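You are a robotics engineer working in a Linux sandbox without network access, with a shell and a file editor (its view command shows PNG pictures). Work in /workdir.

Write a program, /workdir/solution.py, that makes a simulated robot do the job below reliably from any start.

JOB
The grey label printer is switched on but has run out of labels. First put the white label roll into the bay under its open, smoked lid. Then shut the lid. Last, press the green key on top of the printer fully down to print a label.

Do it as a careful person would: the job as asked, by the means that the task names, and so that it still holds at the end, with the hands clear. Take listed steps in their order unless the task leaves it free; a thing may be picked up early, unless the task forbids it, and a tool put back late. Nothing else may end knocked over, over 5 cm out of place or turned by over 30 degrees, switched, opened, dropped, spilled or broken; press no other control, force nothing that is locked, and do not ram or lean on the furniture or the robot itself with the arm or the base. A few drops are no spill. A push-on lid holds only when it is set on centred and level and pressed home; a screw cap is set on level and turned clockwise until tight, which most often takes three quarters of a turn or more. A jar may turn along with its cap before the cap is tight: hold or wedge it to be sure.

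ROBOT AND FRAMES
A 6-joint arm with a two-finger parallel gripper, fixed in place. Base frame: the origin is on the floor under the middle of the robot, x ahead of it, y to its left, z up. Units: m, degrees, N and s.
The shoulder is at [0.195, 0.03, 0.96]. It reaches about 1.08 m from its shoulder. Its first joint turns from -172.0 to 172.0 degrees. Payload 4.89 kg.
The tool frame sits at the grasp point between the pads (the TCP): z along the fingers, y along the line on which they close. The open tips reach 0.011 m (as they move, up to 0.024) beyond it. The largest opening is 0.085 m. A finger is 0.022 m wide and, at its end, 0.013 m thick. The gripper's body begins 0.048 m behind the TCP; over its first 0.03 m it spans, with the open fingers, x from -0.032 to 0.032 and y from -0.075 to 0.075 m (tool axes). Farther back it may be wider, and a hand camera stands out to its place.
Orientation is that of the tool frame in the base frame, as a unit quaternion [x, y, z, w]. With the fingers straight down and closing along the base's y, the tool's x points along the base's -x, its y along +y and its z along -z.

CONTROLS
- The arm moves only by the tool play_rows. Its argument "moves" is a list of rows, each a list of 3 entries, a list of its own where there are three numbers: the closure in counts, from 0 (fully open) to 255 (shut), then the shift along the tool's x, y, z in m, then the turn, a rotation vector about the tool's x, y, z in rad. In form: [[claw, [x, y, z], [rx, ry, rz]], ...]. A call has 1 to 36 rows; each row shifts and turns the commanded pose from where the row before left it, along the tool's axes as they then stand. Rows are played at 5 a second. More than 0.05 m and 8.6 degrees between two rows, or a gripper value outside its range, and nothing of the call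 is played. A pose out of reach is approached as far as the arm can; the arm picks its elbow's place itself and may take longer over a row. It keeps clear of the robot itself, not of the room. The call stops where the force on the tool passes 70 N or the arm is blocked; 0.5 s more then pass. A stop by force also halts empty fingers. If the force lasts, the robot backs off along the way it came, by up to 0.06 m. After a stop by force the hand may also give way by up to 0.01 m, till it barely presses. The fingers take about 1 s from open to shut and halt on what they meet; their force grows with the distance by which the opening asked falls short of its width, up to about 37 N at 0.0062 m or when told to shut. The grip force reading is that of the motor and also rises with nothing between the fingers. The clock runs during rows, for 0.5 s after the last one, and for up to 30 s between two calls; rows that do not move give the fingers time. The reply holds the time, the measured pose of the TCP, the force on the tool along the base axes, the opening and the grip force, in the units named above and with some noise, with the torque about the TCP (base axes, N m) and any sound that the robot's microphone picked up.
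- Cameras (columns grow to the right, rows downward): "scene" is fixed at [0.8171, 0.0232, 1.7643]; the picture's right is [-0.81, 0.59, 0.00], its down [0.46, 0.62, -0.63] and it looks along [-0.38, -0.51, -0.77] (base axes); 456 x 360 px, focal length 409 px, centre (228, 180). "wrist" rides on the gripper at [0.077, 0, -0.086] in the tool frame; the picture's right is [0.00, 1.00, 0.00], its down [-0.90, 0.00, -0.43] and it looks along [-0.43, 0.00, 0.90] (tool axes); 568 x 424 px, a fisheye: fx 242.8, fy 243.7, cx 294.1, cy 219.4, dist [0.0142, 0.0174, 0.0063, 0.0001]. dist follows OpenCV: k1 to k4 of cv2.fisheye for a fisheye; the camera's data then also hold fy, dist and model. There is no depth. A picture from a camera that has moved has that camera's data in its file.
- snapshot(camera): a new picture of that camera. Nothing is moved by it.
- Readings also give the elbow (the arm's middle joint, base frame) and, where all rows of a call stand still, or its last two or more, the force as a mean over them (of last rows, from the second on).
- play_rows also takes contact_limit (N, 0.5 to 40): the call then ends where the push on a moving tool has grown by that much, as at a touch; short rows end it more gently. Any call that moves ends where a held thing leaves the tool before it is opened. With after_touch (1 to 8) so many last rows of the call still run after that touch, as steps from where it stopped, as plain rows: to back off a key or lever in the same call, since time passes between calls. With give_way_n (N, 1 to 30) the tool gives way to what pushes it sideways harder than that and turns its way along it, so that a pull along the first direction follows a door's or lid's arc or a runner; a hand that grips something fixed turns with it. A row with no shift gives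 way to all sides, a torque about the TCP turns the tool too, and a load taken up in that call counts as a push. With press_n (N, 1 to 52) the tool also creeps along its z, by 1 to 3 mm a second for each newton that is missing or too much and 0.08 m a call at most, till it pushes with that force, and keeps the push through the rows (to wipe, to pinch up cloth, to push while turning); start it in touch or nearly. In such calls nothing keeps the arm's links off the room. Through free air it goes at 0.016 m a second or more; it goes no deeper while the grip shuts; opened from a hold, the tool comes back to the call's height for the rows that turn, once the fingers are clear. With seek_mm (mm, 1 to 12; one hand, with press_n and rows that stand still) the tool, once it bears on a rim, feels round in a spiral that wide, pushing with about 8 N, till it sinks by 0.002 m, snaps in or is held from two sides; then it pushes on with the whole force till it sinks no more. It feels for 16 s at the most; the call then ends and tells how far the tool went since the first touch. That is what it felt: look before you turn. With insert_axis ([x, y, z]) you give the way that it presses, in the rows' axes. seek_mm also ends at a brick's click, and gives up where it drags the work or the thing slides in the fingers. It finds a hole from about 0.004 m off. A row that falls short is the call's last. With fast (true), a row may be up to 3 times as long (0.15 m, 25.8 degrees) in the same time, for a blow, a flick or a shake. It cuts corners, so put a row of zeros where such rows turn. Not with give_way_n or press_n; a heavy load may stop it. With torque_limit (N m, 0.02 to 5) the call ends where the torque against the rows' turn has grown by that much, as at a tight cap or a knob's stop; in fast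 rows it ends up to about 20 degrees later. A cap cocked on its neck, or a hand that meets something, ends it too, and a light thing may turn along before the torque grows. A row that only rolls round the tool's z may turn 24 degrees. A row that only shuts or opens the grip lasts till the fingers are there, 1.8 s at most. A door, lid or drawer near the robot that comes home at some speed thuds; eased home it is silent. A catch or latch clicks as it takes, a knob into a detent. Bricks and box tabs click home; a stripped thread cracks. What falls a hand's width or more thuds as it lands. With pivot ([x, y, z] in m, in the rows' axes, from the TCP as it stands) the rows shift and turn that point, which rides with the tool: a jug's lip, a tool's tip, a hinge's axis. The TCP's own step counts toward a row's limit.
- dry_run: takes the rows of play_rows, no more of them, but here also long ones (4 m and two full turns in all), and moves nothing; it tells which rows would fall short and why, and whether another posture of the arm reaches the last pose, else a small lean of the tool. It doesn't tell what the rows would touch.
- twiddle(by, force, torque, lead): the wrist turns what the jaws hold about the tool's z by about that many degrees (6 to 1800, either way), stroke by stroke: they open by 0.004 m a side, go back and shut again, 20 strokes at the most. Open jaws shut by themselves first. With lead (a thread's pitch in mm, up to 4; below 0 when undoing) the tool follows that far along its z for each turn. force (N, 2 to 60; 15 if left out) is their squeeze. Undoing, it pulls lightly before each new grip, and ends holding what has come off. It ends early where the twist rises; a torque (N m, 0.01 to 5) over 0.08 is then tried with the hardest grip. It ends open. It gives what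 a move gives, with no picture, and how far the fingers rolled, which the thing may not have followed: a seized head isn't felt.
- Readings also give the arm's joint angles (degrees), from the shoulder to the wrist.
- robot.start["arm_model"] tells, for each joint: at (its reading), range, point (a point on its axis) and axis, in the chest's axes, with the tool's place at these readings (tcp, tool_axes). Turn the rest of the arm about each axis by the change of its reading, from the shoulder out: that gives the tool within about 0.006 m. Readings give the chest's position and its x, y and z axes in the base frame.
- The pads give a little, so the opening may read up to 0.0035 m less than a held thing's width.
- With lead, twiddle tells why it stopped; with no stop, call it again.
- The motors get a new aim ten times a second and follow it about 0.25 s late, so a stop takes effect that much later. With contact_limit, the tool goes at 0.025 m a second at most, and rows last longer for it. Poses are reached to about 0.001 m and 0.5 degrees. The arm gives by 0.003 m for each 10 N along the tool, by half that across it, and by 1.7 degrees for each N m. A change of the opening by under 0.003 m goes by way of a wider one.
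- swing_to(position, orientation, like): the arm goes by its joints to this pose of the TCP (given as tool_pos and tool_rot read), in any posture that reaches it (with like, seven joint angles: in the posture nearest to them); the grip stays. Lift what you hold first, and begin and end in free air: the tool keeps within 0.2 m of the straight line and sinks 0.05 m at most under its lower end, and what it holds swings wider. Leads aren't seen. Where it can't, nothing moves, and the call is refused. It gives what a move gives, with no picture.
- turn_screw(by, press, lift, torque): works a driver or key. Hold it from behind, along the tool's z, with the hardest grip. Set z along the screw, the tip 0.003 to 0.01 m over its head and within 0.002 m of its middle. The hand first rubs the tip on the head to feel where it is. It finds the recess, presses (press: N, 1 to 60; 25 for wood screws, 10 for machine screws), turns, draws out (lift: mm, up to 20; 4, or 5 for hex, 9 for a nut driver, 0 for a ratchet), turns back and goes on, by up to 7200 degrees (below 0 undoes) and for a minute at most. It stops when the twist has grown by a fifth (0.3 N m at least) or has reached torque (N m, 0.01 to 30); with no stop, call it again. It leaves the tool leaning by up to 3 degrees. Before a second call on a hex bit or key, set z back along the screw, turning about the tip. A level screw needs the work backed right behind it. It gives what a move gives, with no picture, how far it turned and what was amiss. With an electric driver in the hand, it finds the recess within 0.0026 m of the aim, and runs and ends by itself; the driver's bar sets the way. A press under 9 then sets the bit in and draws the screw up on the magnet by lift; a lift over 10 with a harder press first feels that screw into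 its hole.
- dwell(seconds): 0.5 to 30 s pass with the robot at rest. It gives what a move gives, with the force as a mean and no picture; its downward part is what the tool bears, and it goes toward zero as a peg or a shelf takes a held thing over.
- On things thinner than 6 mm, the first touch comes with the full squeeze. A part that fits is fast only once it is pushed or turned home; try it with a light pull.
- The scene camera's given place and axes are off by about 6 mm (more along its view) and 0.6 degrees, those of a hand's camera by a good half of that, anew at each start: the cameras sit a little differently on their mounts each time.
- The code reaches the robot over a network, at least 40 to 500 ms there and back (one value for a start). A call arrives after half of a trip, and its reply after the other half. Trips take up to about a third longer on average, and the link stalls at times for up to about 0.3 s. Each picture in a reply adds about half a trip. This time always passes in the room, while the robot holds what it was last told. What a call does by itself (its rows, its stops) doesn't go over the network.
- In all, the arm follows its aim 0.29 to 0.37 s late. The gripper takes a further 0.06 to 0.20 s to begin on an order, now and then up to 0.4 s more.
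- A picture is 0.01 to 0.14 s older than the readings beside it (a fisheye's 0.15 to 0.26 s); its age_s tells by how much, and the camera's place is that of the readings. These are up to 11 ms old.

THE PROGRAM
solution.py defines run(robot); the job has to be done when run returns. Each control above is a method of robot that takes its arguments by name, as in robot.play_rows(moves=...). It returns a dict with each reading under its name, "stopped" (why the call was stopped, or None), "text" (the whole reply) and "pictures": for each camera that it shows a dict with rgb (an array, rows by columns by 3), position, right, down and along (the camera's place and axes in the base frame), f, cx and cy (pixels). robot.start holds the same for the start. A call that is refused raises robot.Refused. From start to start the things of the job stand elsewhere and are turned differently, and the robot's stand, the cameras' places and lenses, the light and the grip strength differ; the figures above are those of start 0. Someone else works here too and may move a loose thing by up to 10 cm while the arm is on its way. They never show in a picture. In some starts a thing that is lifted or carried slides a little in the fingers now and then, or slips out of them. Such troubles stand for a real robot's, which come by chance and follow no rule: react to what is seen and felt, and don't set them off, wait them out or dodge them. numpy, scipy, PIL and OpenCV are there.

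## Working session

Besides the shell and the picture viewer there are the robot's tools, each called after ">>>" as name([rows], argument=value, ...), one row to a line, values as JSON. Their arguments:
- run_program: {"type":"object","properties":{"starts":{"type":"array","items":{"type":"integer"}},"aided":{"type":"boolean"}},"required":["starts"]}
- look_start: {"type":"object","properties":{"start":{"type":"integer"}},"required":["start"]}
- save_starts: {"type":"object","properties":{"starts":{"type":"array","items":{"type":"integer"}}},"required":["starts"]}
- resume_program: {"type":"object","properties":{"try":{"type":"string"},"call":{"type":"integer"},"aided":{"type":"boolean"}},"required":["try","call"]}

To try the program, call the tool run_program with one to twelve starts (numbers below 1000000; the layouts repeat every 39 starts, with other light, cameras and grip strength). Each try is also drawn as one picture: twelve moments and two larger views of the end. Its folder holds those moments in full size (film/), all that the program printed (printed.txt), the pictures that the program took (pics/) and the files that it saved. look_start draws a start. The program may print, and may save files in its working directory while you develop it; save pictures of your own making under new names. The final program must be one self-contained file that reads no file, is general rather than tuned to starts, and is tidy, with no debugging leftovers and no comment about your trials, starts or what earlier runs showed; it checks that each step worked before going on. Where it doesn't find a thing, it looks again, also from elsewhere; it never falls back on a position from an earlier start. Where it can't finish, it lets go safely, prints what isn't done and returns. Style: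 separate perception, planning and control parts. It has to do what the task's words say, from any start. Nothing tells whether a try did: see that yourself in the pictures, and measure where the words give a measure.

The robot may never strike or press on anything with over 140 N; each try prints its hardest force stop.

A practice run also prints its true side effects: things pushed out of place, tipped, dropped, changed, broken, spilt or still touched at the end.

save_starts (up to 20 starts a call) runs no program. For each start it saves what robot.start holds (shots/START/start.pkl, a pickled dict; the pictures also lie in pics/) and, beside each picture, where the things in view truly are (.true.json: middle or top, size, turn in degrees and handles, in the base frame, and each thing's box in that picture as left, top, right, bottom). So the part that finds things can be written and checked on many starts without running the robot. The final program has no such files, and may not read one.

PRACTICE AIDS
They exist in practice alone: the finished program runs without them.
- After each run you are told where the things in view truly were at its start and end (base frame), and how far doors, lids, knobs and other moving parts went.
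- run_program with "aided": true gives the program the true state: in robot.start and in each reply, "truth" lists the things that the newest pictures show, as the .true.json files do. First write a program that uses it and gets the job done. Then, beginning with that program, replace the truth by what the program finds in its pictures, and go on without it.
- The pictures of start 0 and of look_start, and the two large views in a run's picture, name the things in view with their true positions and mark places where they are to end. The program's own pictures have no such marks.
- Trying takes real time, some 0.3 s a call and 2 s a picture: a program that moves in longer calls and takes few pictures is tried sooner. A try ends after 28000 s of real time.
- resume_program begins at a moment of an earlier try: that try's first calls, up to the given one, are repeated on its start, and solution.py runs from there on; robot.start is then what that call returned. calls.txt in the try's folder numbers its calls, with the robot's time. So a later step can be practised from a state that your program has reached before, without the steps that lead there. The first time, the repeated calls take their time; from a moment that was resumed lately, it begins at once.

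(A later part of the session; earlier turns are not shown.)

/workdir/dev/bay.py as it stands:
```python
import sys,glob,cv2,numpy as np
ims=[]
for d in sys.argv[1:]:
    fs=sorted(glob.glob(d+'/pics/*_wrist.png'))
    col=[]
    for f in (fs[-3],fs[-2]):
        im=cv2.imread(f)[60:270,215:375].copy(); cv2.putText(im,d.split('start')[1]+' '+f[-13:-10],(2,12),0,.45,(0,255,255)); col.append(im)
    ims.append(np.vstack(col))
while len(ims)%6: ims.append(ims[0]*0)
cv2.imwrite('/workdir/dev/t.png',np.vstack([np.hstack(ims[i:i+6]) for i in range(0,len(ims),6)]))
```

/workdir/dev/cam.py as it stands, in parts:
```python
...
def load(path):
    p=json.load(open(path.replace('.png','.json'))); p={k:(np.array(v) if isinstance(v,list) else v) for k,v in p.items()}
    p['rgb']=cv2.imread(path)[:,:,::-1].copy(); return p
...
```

>>> run_program(starts=[1001,2017,3033,4049,5065,6081,7097,8113,9129,10145,11161,12177])

```text
start 1001: the program ran to its end; ended at 170 s after 75 calls; force stops 0; side effects: none; picture: runs/046_start1001/film.png
truly, at the start (base frame, m): label roll middle [0.646, -0.173, 0.945], turned 19.0 degrees; label printer lid middle [0.488, -0.559, 1.048], turned to 95.0 degrees (shut 0.0, open 105.0); print key middle [0.376, -0.486, 1.0], slid to -0.0 (shut 0.0, open 0.002); label printer switch middle [0.41, -0.452, 1.004], slid to 0.012 (shut 0.0, open 0.012); label printer middle [0.414, -0.484, 0.959], turned -135.0 degrees
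truly, at the end (base frame, m): label printer lid middle [0.452, -0.522, 1.003], turned to -0.0 degrees (shut 0.0, open 105.0); print key middle [0.376, -0.486, 1.0], slid to -0.0 (shut 0.0, open 0.002); label printer switch middle [0.41, -0.452, 1.004], slid to 0.012 (shut 0.0, open 0.012); label printer middle [0.414, -0.484, 0.959], turned -135.0 degrees; square sticky note pack middle [0.485, -0.685, 0.925], turned -102.0 degrees; pen cap middle [0.643, -0.735, 1.049], turned 6.0 degrees; pen cap middle [0.662, -0.716, 1.049], turned -41.0 degrees; pen cap middle [0.603, -0.775, 1.049], turned 100.0 degrees; pen cap middle [0.701, -0.676, 1.049], turned -135.0 degrees; square sticky note pack middle [0.39, -0.768, 0.925], turned -156.0 degrees; gel pen middle [0.662, -0.715, 0.991], turned -41.0 degrees; gel pen middle [0.642, -0.735, 0.991], turned 6.0 degrees; pen cap middle [0.684, -0.738, 1.049], turned -119.0 degrees; pen cap middle [0.665, -0.758, 1.049], turned -72.0 degrees; pen cap middle [0.704, -0.718, 1.049], turned -166.0 degrees; pen cap middle [0.645, -0.778, 1.049], turned -25.0 degrees
truly, parts that move: label printer lid turns from 0 (shut) to 105 (open) degrees: 95 at the start, -0 to 95 on the way, -0 at the end; print key slides from 0 (shut) to 2 (open) mm: -0 at the start, -0 to 2 on the way, -0 at the end; label printer switch slides from 0 (shut) to 12 (open) mm: 12 at the start, 12 to 12 on the way, 12 at the end; barcode reader switch slides from 0 (shut) to 12 (open) mm: 0 at the start, 0 to 0 on the way, 0 at the end; kitchen scale tare button slides from 0 (shut) to 2 (open) mm: -0 at the start, -0 to -0 on the way, -0 at the end
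Done.

start 2017: the program ran to its end; ended at 185 s after 77 calls; force stops 0; side effects: none; picture: runs/046_start2017/film.png
truly, at the start (base frame, m): label roll middle [0.507, -0.373, 0.945], turned -166.0 degrees; roll bay top [0.449, -0.52, 0.932], turned -135.0 degrees; label printer lid middle [0.488, -0.559, 1.048], turned to 95.0 degrees (shut 0.0, open 105.0); print key middle [0.376, -0.486, 1.0], slid to -0.0 (shut 0.0, open 0.002); label printer switch middle [0.41, -0.452, 1.004], slid to 0.012 (shut 0.0, open 0.012)
truly, at the end (base frame, m): label printer lid middle [0.451, -0.522, 1.003], turned to -0.0 degrees (shut 0.0, open 105.0); print key middle [0.376, -0.486, 1.0], slid to -0.0 (shut 0.0, open 0.002); label printer switch middle [0.41, -0.453, 1.004], slid to 0.012 (shut 0.0, open 0.012); label printer middle [0.414, -0.484, 0.959], turned -135.0 degrees; square sticky note pack middle [0.485, -0.685, 0.925], turned -102.0 degrees; pen cap middle [0.643, -0.735, 1.049], turned 6.0 degrees; pen cap middle [0.662, -0.716, 1.049], turned -41.0 degrees; pen cap middle [0.701, -0.676, 1.049], turned -135.0 degrees; pen cap middle [0.603, -0.775, 1.049], turned 100.0 degrees; square sticky note pack middle [0.39, -0.768, 0.925], turned -156.0 degrees; gel pen middle [0.662, -0.715, 0.991], turned -41.0 degrees; gel pen middle [0.642, -0.735, 0.991], turned 6.0 degrees; pen cap middle [0.684, -0.738, 1.049], turned -119.0 degrees; pen cap middle [0.665, -0.758, 1.049], turned -72.0 degrees; pen cap middle [0.704, -0.718, 1.049], turned -166.0 degrees; pen cap middle [0.645, -0.778, 1.049], turned -25.0 degrees
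truly, parts that move: label printer lid turns from 0 (shut) to 105 (open) degrees: 95 at the start, -0 to 95 on the way, -0 at the end; print key slides from 0 (shut) to 2 (open) mm: -0 at the start, -0 to 2 on the way, -0 at the end; label printer switch slides from 0 (shut) to 12 (open) mm: 12 at the start, 12 to 12 on the way, 12 at the end; barcode reader switch slides from 0 (shut) to 12 (open) mm: 0 at the start, 0 to 0 on the way, 0 at the end; kitchen scale tare button slides from 0 (shut) to 2 (open) mm: -0 at the start, -0 to -0 on the way, -0 at the end
Done.

start 3033: the program ran to its end; ended at 171 s after 78 calls; force stops 0; side effects: none; picture: runs/046_start3033/film.png
truly, at the start (base frame, m): label roll middle [0.597, -0.416, 0.945], turned -127.0 degrees; roll bay top [0.52, -0.59, 0.932], turned -135.0 degrees; label printer lid middle [0.559, -0.629, 1.048], turned to 95.0 degrees (shut 0.0, open 105.0); print key middle [0.447, -0.557, 1.0], slid to -0.0 (shut 0.0, open 0.002); label printer switch middle [0.481, -0.523, 1.004], slid to 0.012 (shut 0.0, open 0.012)
truly, at the end (base frame, m): label printer lid middle [0.522, -0.593, 1.003], turned to -0.0 degrees (shut 0.0, open 105.0); print key middle [0.447, -0.557, 1.0], slid to -0.0 (shut 0.0, open 0.002); label printer switch middle [0.481, -0.523, 1.004], slid to 0.012 (shut 0.0, open 0.012); label printer middle [0.485, -0.555, 0.959], turned -135.0 degrees; square sticky note pack middle [0.556, -0.756, 0.925], turned -102.0 degrees; square sticky note pack middle [0.461, -0.839, 0.925], turned -156.0 degrees; gel pen middle [0.733, -0.786, 0.991], turned -41.0 degrees; gel pen middle [0.713, -0.806, 0.991], turned 6.0 degrees; gel pen middle [0.772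, -0.747, 0.991], turned -135.0 degrees; gel pen middle [0.673, -0.846, 0.991], turned 100.0 degrees; barcode reader switch middle [0.775, -0.431, 0.962], slid to 0.0 (shut 0.0, open 0.012); barcode reader middle [0.796, -0.52, 0.961], turned -135.0 degrees; gel pen middle [0.775, -0.789, 0.991], turned -166.0 degrees; gel pen middle [0.716, -0.848, 0.991], turned -25.0 degrees; gel pen middle [0.795, -0.769, 0.991], turned 147.0 degrees; gel pen middle [0.696, -0.868, 0.991], turned 22.0 degrees
truly, parts that move: label printer lid turns from 0 (shut) to 105 (open) degrees: 95 at the start, -0 to 95 on the way, -0 at the end; print key slides from 0 (shut) to 2 (open) mm: -0 at the start, -0 to 2 on the way, -0 at the end; label printer switch slides from 0 (shut) to 12 (open) mm: 12 at the start, 12 to 12 on the way, 12 at the end; barcode reader switch slides from 0 (shut) to 12 (open) mm: 0 at the start, 0 to 0 on the way, 0 at the end; kitchen scale tare button slides from 0 (shut) to 2 (open) mm: -0 at the start, -0 to -0 on the way, -0 at the end
Done.

start 4049: the program ran to its end; ended at 159 s after 84 calls; force stops 0; side effects: none; picture: runs/046_start4049/film.png
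truly, at the start (base frame, m): label roll middle [0.611, -0.144, 0.945], turned -172.0 degrees; roll bay top [0.484, -0.555, 0.932], turned -135.0 degrees; label printer lid middle [0.523, -0.594, 1.048], turned to 95.0 degrees (shut 0.0, open 105.0); print key middle [0.412, -0.522, 1.0], slid to -0.0 (shut 0.0, open 0.002); label printer switch middle [0.446, -0.488, 1.004], slid to 0.012 (shut 0.0, open 0.012); label printer middle [0.449, -0.52, 0.959], turned -135.0 degrees
truly, at the end (base frame, m): label printer lid middle [0.487, -0.557, 1.003], turned to -0.0 degrees (shut 0.0, open 105.0); print key middle [0.412, -0.522, 1.0], slid to -0.0 (shut 0.0, open 0.002); label printer switch middle [0.446, -0.488, 1.004], slid to 0.012 (shut 0.0, open 0.012); label printer middle [0.449, -0.52, 0.959], turned -135.0 degrees; square sticky note pack middle [0.521, -0.721, 0.925], turned -102.0 degrees; pen cap middle [0.678, -0.771, 1.049], turned 6.0 degrees; square sticky note pack middle [0.425, -0.804, 0.925], turned -156.0 degrees; gel pen middle [0.697, -0.751, 0.991], turned -41.0 degrees; gel pen middle [0.678, -0.771, 0.991], turned 6.0 degrees; gel pen middle [0.737, -0.711, 0.991], turned -135.0 degrees; gel pen middle [0.638, -0.81, 0.991], turned 100.0 degrees; barcode reader switch middle [0.74, -0.396, 0.962], slid to 0.0 (shut 0.0, open 0.012); barcode reader middle [0.76, -0.484, 0.961], turned -135.0 degrees; gel pen middle [0.74, -0.754, 0.991], turned -166.0 degrees; gel pen middle [0.68, -0.813, 0.991], turned -25.0 degrees; gel pen middle [0.76, -0.734, 0.991], turned 147.0 degrees
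truly, parts that move: label printer lid turns from 0 (shut) to 105 (open) degrees: 95 at the start, -0 to 95 on the way, -0 at the end; print key slides from 0 (shut) to 2 (open) mm: -0 at the start, -0 to 2 on the way, -0 at the end; label printer switch slides from 0 (shut) to 12 (open) mm: 12 at the start, 12 to 12 on the way, 12 at the end; barcode reader switch slides from 0 (shut) to 12 (open) mm: 0 at the start, 0 to 0 on the way, 0 at the end; kitchen scale tare button slides from 0 (shut) to 2 (open) mm: -0 at the start, -0 to -0 on the way, -0 at the end; top drawer unit drawer slides from 0 (shut) to 445 (open) mm: 0 at the start, 0 to 0 on the way, 0 at the end
Done.

start 5065: the program ran to its end; ended at 194 s after 79 calls; force stops 0; side effects: none; picture: runs/046_start5065/film.png
truly, at the start (base frame, m): label roll middle [0.404, -0.388, 0.945], turned 96.0 degrees; roll bay top [0.414, -0.555, 0.932], turned -135.0 degrees; label printer lid middle [0.453, -0.594, 1.048], turned to 95.0 degrees (shut 0.0, open 105.0); print key middle [0.341, -0.522, 1.0], slid to -0.0 (shut 0.0, open 0.002); label printer switch middle [0.375, -0.488, 1.004], slid to 0.012 (shut 0.0, open 0.012)
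truly, at the end (base frame, m): label printer lid middle [0.416, -0.558, 1.003], turned to -0.0 degrees (shut 0.0, open 105.0); print key middle [0.341, -0.522, 1.0], slid to -0.0 (shut 0.0, open 0.002); label printer switch middle [0.375, -0.488, 1.004], slid to 0.012 (shut 0.0, open 0.012); label printer middle [0.378, -0.52, 0.959], turned -135.0 degrees; square sticky note pack middle [0.45, -0.721, 0.925], turned -102.0 degrees; square sticky note pack middle [0.355, -0.804, 0.925], turned -156.0 degrees; gel pen middle [0.627, -0.751, 0.991], turned -41.0 degrees; gel pen middle [0.607, -0.771, 0.991], turned 6.0 degrees; gel pen middle [0.666, -0.711, 0.991], turned -135.0 degrees; gel pen middle [0.567, -0.81, 0.991], turned 100.0 degrees; barcode reader switch middle [0.669, -0.396, 0.962], slid to 0.0 (shut 0.0, open 0.012); barcode reader middle [0.69, -0.484, 0.961], turned -135.0 degrees; gel pen middle [0.669, -0.754, 0.991], turned -166.0 degrees; gel pen middle [0.61, -0.813, 0.991], turned -25.0 degrees; gel pen middle [0.689, -0.734, 0.991], turned 147.0 degrees; gel pen middle [0.59, -0.833, 0.991], turned 22.0 degrees
truly, parts that move: label printer lid turns from 0 (shut) to 105 (open) degrees: 95 at the start, -0 to 95 on the way, -0 at the end; print key slides from 0 (shut) to 2 (open) mm: -0 at the start, -0 to 2 on the way, -0 at the end; label printer switch slides from 0 (shut) to 12 (open) mm: 12 at the start, 12 to 12 on the way, 12 at the end; barcode reader switch slides from 0 (shut) to 12 (open) mm: 0 at the start, 0 to 0 on the way, 0 at the end
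Done.

start 6081: the program ran to its end; ended at 157 s after 74 calls; force stops 0; side effects: none; picture: runs/046_start6081/film.png
truly, at the start (base frame, m): label roll middle [0.528, -0.428, 0.945], turned 3.0 degrees; roll bay top [0.449, -0.59, 0.932], turned -135.0 degrees; label printer lid middle [0.488, -0.629, 1.048], turned to 95.0 degrees (shut 0.0, open 105.0); print key middle [0.376, -0.557, 1.0], slid to -0.0 (shut 0.0, open 0.002)
truly, at the end (base frame, m): label printer lid middle [0.452, -0.593, 1.003], turned to -0.0 degrees (shut 0.0, open 105.0); print key middle [0.376, -0.557, 1.0], slid to -0.0 (shut 0.0, open 0.002); label printer switch middle [0.41, -0.523, 1.004], slid to 0.012 (shut 0.0, open 0.012); label printer middle [0.414, -0.555, 0.959], turned -135.0 degrees; square sticky note pack middle [0.485, -0.756, 0.925], turned -102.0 degrees; pen cap middle [0.643, -0.806, 1.049], turned 6.0 degrees; pen cap middle [0.662, -0.786, 1.049], turned -41.0 degrees; pen cap middle [0.701, -0.747, 1.049], turned -135.0 degrees; pen cap middle [0.603, -0.845, 1.049], turned 100.0 degrees; square sticky note pack middle [0.39, -0.839, 0.925], turned -156.0 degrees; gel pen middle [0.662, -0.786, 0.991], turned -41.0 degrees; gel pen middle [0.642, -0.806, 0.991], turned 6.0 degrees; gel pen middle [0.702, -0.747, 0.991], turned -135.0 degrees; gel pen middle [0.603, -0.846, 0.991], turned 100.0 degrees; barcode reader switch middle [0.704, -0.431, 0.962], slid to 0.0 (shut 0.0, open 0.012); barcode reader middle [0.725, -0.52, 0.961], turned -135.0 degrees
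truly, parts that move: label printer lid turns from 0 (shut) to 105 (open) degrees: 95 at the start, -0 to 95.1 on the way, -0 at the end; print key slides from 0 (shut) to 2 (open) mm: -0 at the start, -0 to 2 on the way, -0 at the end; label printer switch slides from 0 (shut) to 12 (open) mm: 12 at the start, 12 to 12 on the way, 12 at the end; barcode reader switch slides from 0 (shut) to 12 (open) mm: 0 at the start, 0 to 0 on the way, 0 at the end; kitchen scale tare button slides from 0 (shut) to 2 (open) mm: -0 at the start, -0 to -0 on the way, -0 at the end
Done.

start 7097: the program ran to its end; ended at 169 s after 77 calls; force stops 0; side effects: none; picture: runs/046_start7097/film.png
truly, at the start (base frame, m): label roll middle [0.685, -0.578, 0.945], turned 162.0 degrees; label printer lid middle [0.559, -0.629, 1.048], turned to 95.0 degrees (shut 0.0, open 105.0); print key middle [0.447, -0.557, 1.0], slid to -0.0 (shut 0.0, open 0.002); label printer switch middle [0.481, -0.523, 1.004], slid to 0.012 (shut 0.0, open 0.012)
truly, at the end (base frame, m): label printer lid middle [0.522, -0.593, 1.003], turned to -0.0 degrees (shut 0.0, open 105.0); print key middle [0.447, -0.557, 1.0], slid to -0.0 (shut 0.0, open 0.002); label printer switch middle [0.481, -0.523, 1.004], slid to 0.012 (shut 0.0, open 0.012); label printer middle [0.484, -0.555, 0.959], turned -135.0 degrees; square sticky note pack middle [0.556, -0.756, 0.925], turned -102.0 degrees; pen cap middle [0.713, -0.806, 1.049], turned 6.0 degrees; pen cap middle [0.733, -0.786, 1.049], turned -41.0 degrees; pen cap middle [0.673, -0.845, 1.049], turned 100.0 degrees; square sticky note pack middle [0.461, -0.839, 0.925], turned -156.0 degrees; gel pen middle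 [0.733, -0.786, 0.991], turned -41.0 degrees; gel pen middle [0.713, -0.806, 0.991], turned 6.0 degrees; pen cap middle [0.716, -0.849, 1.049], turned -25.0 degrees; gel pen middle [0.772, -0.747, 0.991], turned -135.0 degrees; gel pen middle [0.673, -0.846, 0.991], turned 100.0 degrees; pen cap middle [0.696, -0.868, 1.049], turned 22.0 degrees; barcode reader switch middle [0.775, -0.431, 0.962], slid to 0.0 (shut 0.0, open 0.012)
truly, parts that move: label printer lid turns from 0 (shut) to 105 (open) degrees: 95 at the start, -0 to 95 on the way, -0 at the end; print key slides from 0 (shut) to 2 (open) mm: -0 at the start, -0 to 2 on the way, -0 at the end; label printer switch slides from 0 (shut) to 12 (open) mm: 12 at the start, 12 to 12 on the way, 12 at the end; barcode reader switch slides from 0 (shut) to 12 (open) mm: 0 at the start, 0 to 0 on the way, 0 at the end
Done.

start 8113: the program ran to its end; ended at 153 s after 75 calls; force stops 0; side effects: none; picture: runs/046_start8113/film.png
truly, at the start (base frame, m): label roll middle [0.71, -0.348, 0.945], turned 87.0 degrees; label printer lid middle [0.559, -0.629, 1.048], turned to 95.0 degrees (shut 0.0, open 105.0); print key middle [0.447, -0.557, 1.0], slid to -0.0 (shut 0.0, open 0.002); label printer switch middle [0.481, -0.523, 1.004], slid to 0.012 (shut 0.0, open 0.012); label printer middle [0.484, -0.555, 0.959], turned -135.0 degrees
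truly, at the end (base frame, m): label printer lid middle [0.522, -0.593, 1.003], turned to -0.0 degrees (shut 0.0, open 105.0); print key middle [0.447, -0.557, 1.0], slid to -0.0 (shut 0.0, open 0.002); label printer switch middle [0.481, -0.523, 1.004], slid to 0.012 (shut 0.0, open 0.012); label printer middle [0.484, -0.555, 0.959], turned -135.0 degrees; square sticky note pack middle [0.556, -0.756, 0.925], turned -102.0 degrees; pen cap middle [0.713, -0.806, 1.049], turned 6.0 degrees; pen cap middle [0.733, -0.786, 1.049], turned -41.0 degrees; pen cap middle [0.673, -0.845, 1.049], turned 100.0 degrees; pen cap middle [0.772, -0.747, 1.049], turned -135.0 degrees; square sticky note pack middle [0.461, -0.839, 0.925], turned -156.0 degrees; gel pen middle [0.733, -0.786, 0.991], turned -41.0 degrees; gel pen middle [0.713, -0.806, 0.991], turned 6.0 degrees; pen cap middle [0.755, -0.809, 1.049], turned -119.0 degrees; pen cap middle [0.736, -0.829, 1.049], turned -72.0 degrees; pen cap middle [0.775, -0.789, 1.049], turned -166.0 degrees; pen cap middle [0.716, -0.849, 1.049], turned -25.0 degrees
truly, parts that move: label printer lid turns from 0 (shut) to 105 (open) degrees: 95 at the start, -0 to 95 on the way, -0 at the end; print key slides from 0 (shut) to 2 (open) mm: -0 at the start, -0 to 2 on the way, -0 at the end; label printer switch slides from 0 (shut) to 12 (open) mm: 12 at the start, 12 to 12 on the way, 12 at the end; barcode reader switch slides from 0 (shut) to 12 (open) mm: 0 at the start, 0 to 0 on the way, 0 at the end; kitchen scale tare button slides from 0 (shut) to 2 (open) mm: -0 at the start, -0 to -0 on the way, -0 at the end
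Done.

start 9129: the program ran to its end; ended at 168 s after 76 calls; force stops 0; side effects: none; picture: runs/046_start9129/film.png
truly, at the start (base frame, m): label roll middle [0.464, -0.365, 0.945], turned -165.0 degrees; label printer lid middle [0.523, -0.594, 1.048], turned to 95.0 degrees (shut 0.0, open 105.0); print key middle [0.412, -0.522, 1.0], slid to -0.0 (shut 0.0, open 0.002)
truly, at the end (base frame, m): label printer lid middle [0.487, -0.557, 1.003], turned to -0.0 degrees (shut 0.0, open 105.0); print key middle [0.412, -0.522, 1.0], slid to -0.0 (shut 0.0, open 0.002); label printer switch middle [0.446, -0.488, 1.004], slid to 0.012 (shut 0.0, open 0.012); label printer middle [0.449, -0.52, 0.959], turned -135.0 degrees; square sticky note pack middle [0.521, -0.721, 0.925], turned -102.0 degrees; square sticky note pack middle [0.425, -0.804, 0.925], turned -156.0 degrees; gel pen middle [0.697, -0.751, 0.991], turned -41.0 degrees; gel pen middle [0.678, -0.771, 0.991], turned 6.0 degrees; gel pen middle [0.737, -0.711, 0.991], turned -135.0 degrees; gel pen middle [0.638, -0.81, 0.991], turned 100.0 degrees; barcode reader switch middle [0.74, -0.396, 0.962], slid to 0.0 (shut 0.0, open 0.012); barcode reader middle [0.76, -0.484, 0.961], turned -135.0 degrees; gel pen middle [0.7, -0.793, 0.991], turned -72.0 degrees; gel pen middle [0.74, -0.754, 0.991], turned -166.0 degrees; gel pen middle [0.68, -0.813, 0.991], turned -25.0 degrees; gel pen middle [0.76, -0.734, 0.991], turned 147.0 degrees
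truly, parts that move: label printer lid turns from 0 (shut) to 105 (open) degrees: 95 at the start, -0 to 95 on the way, -0 at the end; print key slides from 0 (shut) to 2 (open) mm: -0 at the start, -0 to 2 on the way, -0 at the end; label printer switch slides from 0 (shut) to 12 (open) mm: 12 at the start, 12 to 12 on the way, 12 at the end; barcode reader switch slides from 0 (shut) to 12 (open) mm: 0 at the start, 0 to 0 on the way, 0 at the end
Done.

start 10145: the program ran to its end; ended at 198 s after 84 calls; force stops 0; side effects: none; picture: runs/046_start10145/film.png
truly, at the start (base frame, m): label roll middle [0.51, -0.254, 0.945], turned -130.0 degrees; label printer lid middle [0.488, -0.629, 1.048], turned to 95.0 degrees (shut 0.0, open 105.0); print key middle [0.376, -0.557, 1.0], slid to -0.0 (shut 0.0, open 0.002); label printer switch middle [0.41, -0.523, 1.004], slid to 0.012 (shut 0.0, open 0.012)
truly, at the end (base frame, m): label printer lid middle [0.452, -0.593, 1.003], turned to -0.0 degrees (shut 0.0, open 105.0); print key middle [0.376, -0.557, 1.0], slid to -0.0 (shut 0.0, open 0.002); label printer switch middle [0.41, -0.523, 1.004], slid to 0.012 (shut 0.0, open 0.012); label printer middle [0.414, -0.555, 0.959], turned -135.0 degrees; square sticky note pack middle [0.485, -0.756, 0.925], turned -102.0 degrees; pen cap middle [0.643, -0.806, 1.049], turned 6.0 degrees; pen cap middle [0.662, -0.786, 1.049], turned -41.0 degrees; pen cap middle [0.603, -0.845, 1.049], turned 100.0 degrees; pen cap middle [0.701, -0.747, 1.049], turned -135.0 degrees; square sticky note pack middle [0.39, -0.839, 0.925], turned -156.0 degrees; gel pen middle [0.662, -0.786, 0.991], turned -41.0 degrees; gel pen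 middle [0.642, -0.806, 0.991], turned 6.0 degrees; pen cap middle [0.684, -0.809, 1.049], turned -119.0 degrees; pen cap middle [0.665, -0.829, 1.049], turned -72.0 degrees; pen cap middle [0.704, -0.789, 1.049], turned -166.0 degrees; pen cap middle [0.645, -0.849, 1.049], turned -25.0 degrees
truly, parts that move: label printer lid turns from 0 (shut) to 105 (open) degrees: 95 at the start, -0 to 95 on the way, -0 at the end; print key slides from 0 (shut) to 2 (open) mm: -0 at the start, -0 to 2 on the way, -0 at the end; label printer switch slides from 0 (shut) to 12 (open) mm: 12 at the start, 12 to 12 on the way, 12 at the end; barcode reader switch slides from 0 (shut) to 12 (open) mm: 0 at the start, 0 to 0 on the way, 0 at the end; kitchen scale tare button slides from 0 (shut) to 2 (open) mm: -0 at the start, -0 to -0 on the way, -0 at the end; top drawer unit drawer slides from 0 (shut) to 445 (open) mm: 0 at the start, 0 to 0 on the way, 0 at the end
Done.

start 11161: the program ran to its end; ended at 205 s after 99 calls; force stops 0; side effects: none; picture: runs/046_start11161/film.png
truly, at the start (base frame, m): label roll middle [0.319, -0.366, 0.945], turned -30.0 degrees; label printer lid middle [0.488, -0.559, 1.048], turned to 95.0 degrees (shut 0.0, open 105.0); print key middle [0.376, -0.486, 1.0], slid to -0.0 (shut 0.0, open 0.002); label printer switch middle [0.41, -0.452, 1.004], slid to 0.012 (shut 0.0, open 0.012); label printer middle [0.414, -0.484, 0.959], turned -135.0 degrees; small sticky note pack middle [0.239, -0.811, 0.925], turned -130.0 degrees
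truly, at the end (base frame, m): label printer lid middle [0.451, -0.522, 1.003], turned to -0.0 degrees (shut 0.0, open 105.0); print key middle [0.376, -0.486, 1.0], slid to -0.0 (shut 0.0, open 0.002); label printer switch middle [0.41, -0.452, 1.004], slid to 0.012 (shut 0.0, open 0.012); label printer middle [0.414, -0.484, 0.959], turned -135.0 degrees; square sticky note pack middle [0.485, -0.685, 0.925], turned -102.0 degrees; pen cap middle [0.643, -0.735, 1.049], turned 6.0 degrees; pen cap middle [0.662, -0.716, 1.049], turned -41.0 degrees; pen cap middle [0.701, -0.676, 1.049], turned -135.0 degrees; pen cap middle [0.603, -0.775, 1.049], turned 100.0 degrees; square sticky note pack middle [0.39, -0.768, 0.925], turned -156.0 degrees; gel pen middle [0.662, -0.715, 0.991], turned -41.0 degrees; gel pen middle [0.642, -0.735, 0.991], turned 6.0 degrees; pen cap middle [0.684, -0.738, 1.049], turned -119.0 degrees; pen cap middle [0.665, -0.758, 1.049], turned -72.0 degrees; pen cap middle [0.704, -0.718, 1.049], turned -166.0 degrees; gel pen middle [0.702, -0.676, 0.991], turned -135.0 degrees
truly, parts that move: label printer lid turns from 0 (shut) to 105 (open) degrees: 95 at the start, -0 to 95 on the way, -0 at the end; print key slides from 0 (shut) to 2 (open) mm: -0 at the start, -0 to 2 on the way, -0 at the end; label printer switch slides from 0 (shut) to 12 (open) mm: 12 at the start, 12 to 12 on the way, 12 at the end; barcode reader switch slides from 0 (shut) to 12 (open) mm: 0 at the start, 0 to 0 on the way, 0 at the end
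Setback: the roll was not where it was expected.
Done.

start 12177: the program ran to its end; ended at 191 s after 93 calls; force stops 0; side effects: none; picture: runs/046_start12177/film.png
truly, at the start (base frame, m): label roll middle [0.675, -0.257, 0.945], turned -53.0 degrees; roll bay top [0.52, -0.52, 0.932], turned -135.0 degrees; label printer lid middle [0.559, -0.559, 1.048], turned to 95.0 degrees (shut 0.0, open 105.0); print key middle [0.447, -0.486, 1.0], slid to -0.0 (shut 0.0, open 0.002); label printer switch middle [0.481, -0.452, 1.004], slid to 0.012 (shut 0.0, open 0.012); label printer middle [0.484, -0.484, 0.959], turned -135.0 degrees
truly, at the end (base frame, m): label printer lid middle [0.522, -0.522, 1.003], turned to -0.0 degrees (shut 0.0, open 105.0); print key middle [0.447, -0.486, 1.0], slid to -0.0 (shut 0.0, open 0.002); label printer switch middle [0.481, -0.452, 1.004], slid to 0.012 (shut 0.0, open 0.012); label printer middle [0.484, -0.484, 0.959], turned -135.0 degrees; square sticky note pack middle [0.556, -0.685, 0.925], turned -102.0 degrees; square sticky note pack middle [0.461, -0.768, 0.925], turned -156.0 degrees; gel pen middle [0.733, -0.715, 0.991], turned -41.0 degrees; gel pen middle [0.713, -0.735, 0.991], turned 6.0 degrees; gel pen middle [0.772, -0.676, 0.991], turned -135.0 degrees; gel pen middle [0.673, -0.775, 0.991], turned 100.0 degrees; barcode reader switch middle [0.775, -0.36, 0.962], slid to 0.0 (shut 0.0, open 0.012); barcode reader middle [0.796, -0.449, 0.961], turned -135.0 degrees; gel pen middle [0.775, -0.718, 0.991], turned -166.0 degrees; gel pen middle [0.716, -0.778, 0.991], turned -25.0 degrees; gel pen middle [0.795, -0.698, 0.991], turned 147.0 degrees; gel pen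 middle [0.696, -0.797, 0.991], turned 22.0 degrees
truly, parts that move: label printer lid turns from 0 (shut) to 105 (open) degrees: 95 at the start, -0 to 95.1 on the way, -0 at the end; print key slides from 0 (shut) to 2 (open) mm: -0 at the start, -0 to 2 on the way, -0 at the end; label printer switch slides from 0 (shut) to 12 (open) mm: 12 at the start, 12 to 12 on the way, 12 at the end; barcode reader switch slides from 0 (shut) to 12 (open) mm: 0 at the start, 0 to 0 on the way, 0 at the end; kitchen scale tare button slides from 0 (shut) to 2 (open) mm: -0 at the start, -0 to -0 on the way, -0 at the end
Done.
```

```bash
cd /workdir && python3 dev/bay.py runs/046_*; ls runs/046_start11161/pics | tr '\n' ' '; echo; cut -c1-110 runs/046_start11161/calls.txt | sed -n 20,62p
```

```text
000_scene.json 000_scene.png 000_wrist.json 000_wrist.png 004_wrist.json 004_wrist.png 008_wrist.json 008_wrist.png 012_wrist.json 012_wrist.png 017_wrist.json 017_wrist.png 021_wrist.json 021_wrist.png 024_wrist.json 024_wrist.png 028_wrist.json 028_wrist.png 032_wrist.json 032_wrist.png 035_wrist.json 035_wrist.png 039_wrist.json 039_wrist.png 045_wrist.json 045_wrist.png 053_wrist.json 053_wrist.png 057_wrist.json 057_wrist.png 060_wrist.json 060_wrist.png 064_wrist.json 064_wrist.png 067_wrist.json 067_wrist.png 074_wrist.json 074_wrist.png 080_wrist.json 080_wrist.png 088_wrist.json 088_wrist.png 098_wrist.json 098_wrist.png 100_wrist.json 100_wrist.png 112_wrist.json 112_wrist.png 117_wrist.json 117_wrist.png 
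20 45.3 s dry_run
21 49.1 s play_rows
22 49.2 s snapshot
23 49.5 s dry_run
24 51.9 s play_rows
25 52.0 s snapshot
26 52.3 s dry_run
27 54.9 s play_rows
28 55.0 s snapshot
29 55.2 s dry_run
30 57.8 s play_rows
31 58.0 s snapshot
32 65.2 s dry_run
33 70.3 s play_rows
34 71.9 s play_rows
35 72.1 s snapshot
36 78.2 s play_rows
37 80.8 s dwell
38 82.2 s play_rows
39 82.5 s dry_run
40 87.1 s play_rows
41 87.2 s snapshot
42 88.4 s dry_run
43 92.2 s play_rows
44 92.3 s snapshot
45 93.5 s dry_run
46 95.9 s play_rows
47 96.0 s snapshot
48 96.3 s dry_run
49 98.9 s play_rows
50 99.0 s snapshot
51 99.3 s dry_run
52 101.9 s play_rows
53 102.0 s snapshot
54 108.9 s dry_run
55 114.3 s play_rows
56 115.8 s play_rows
57 117.2 s play_rows
58 117.3 s snapshot
59 121.1 s play_rows
60 125.7 s play_rows
61 126.9 s play_rows
62 128.5 s play_rows
```

View /workdir/dev/t.png

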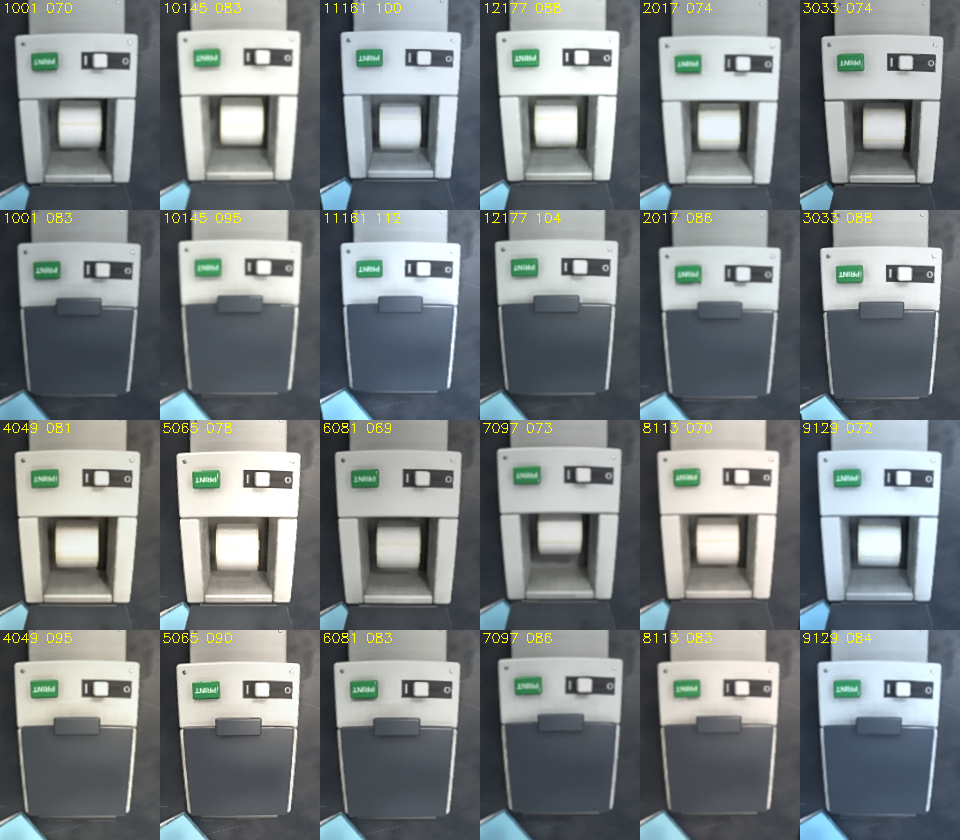

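View /workdir/runs/046_start11161/film.png

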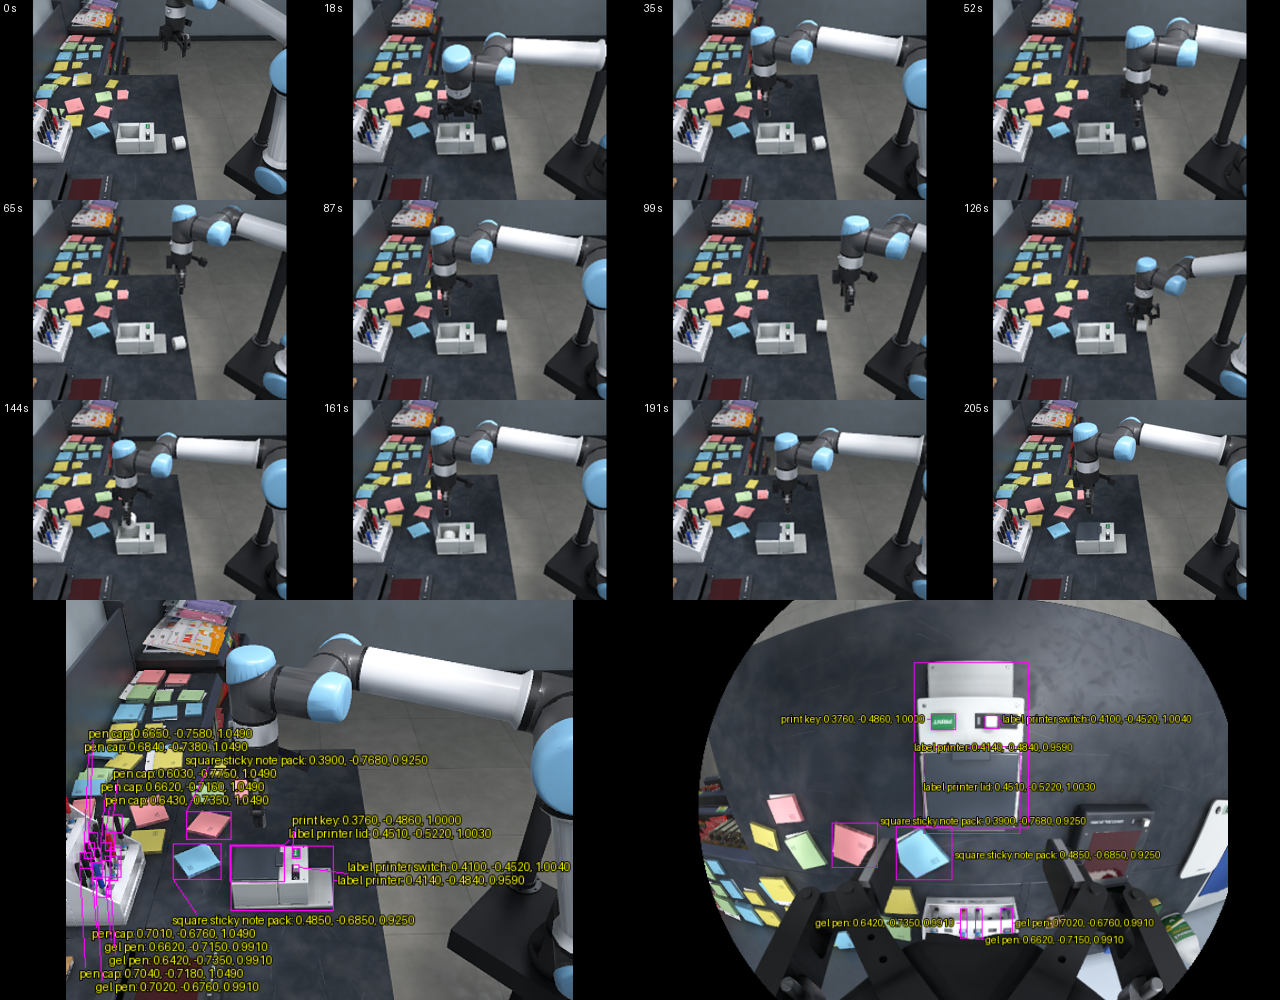

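```bash
cd /workdir && python3 - <<'EOF'
import cv2,numpy as np,json
d='runs/046_start11161/pics/'
ims=[cv2.imread(d+f'{n}_wrist.png') for n in ('039','045','057')]
cv2.imwrite('dev/t2.png',cv2.resize(np.hstack(ims),None,fx=.75,fy=.75,interpolation=cv2.INTER_AREA))
for n in ('039','045','057'):
    j=json.load(open(d+n+'_wrist.json')); print(n,j['position'])
EOF
md5sum solution.py
```

```text
039 [0.2047, -0.3718, 1.2612]
045 [0.3564, -0.2978, 1.1285]
057 [0.2891, -0.3364, 1.2621]
4a7ba3559fc791313ba8d962aaaad572  solution.py
```

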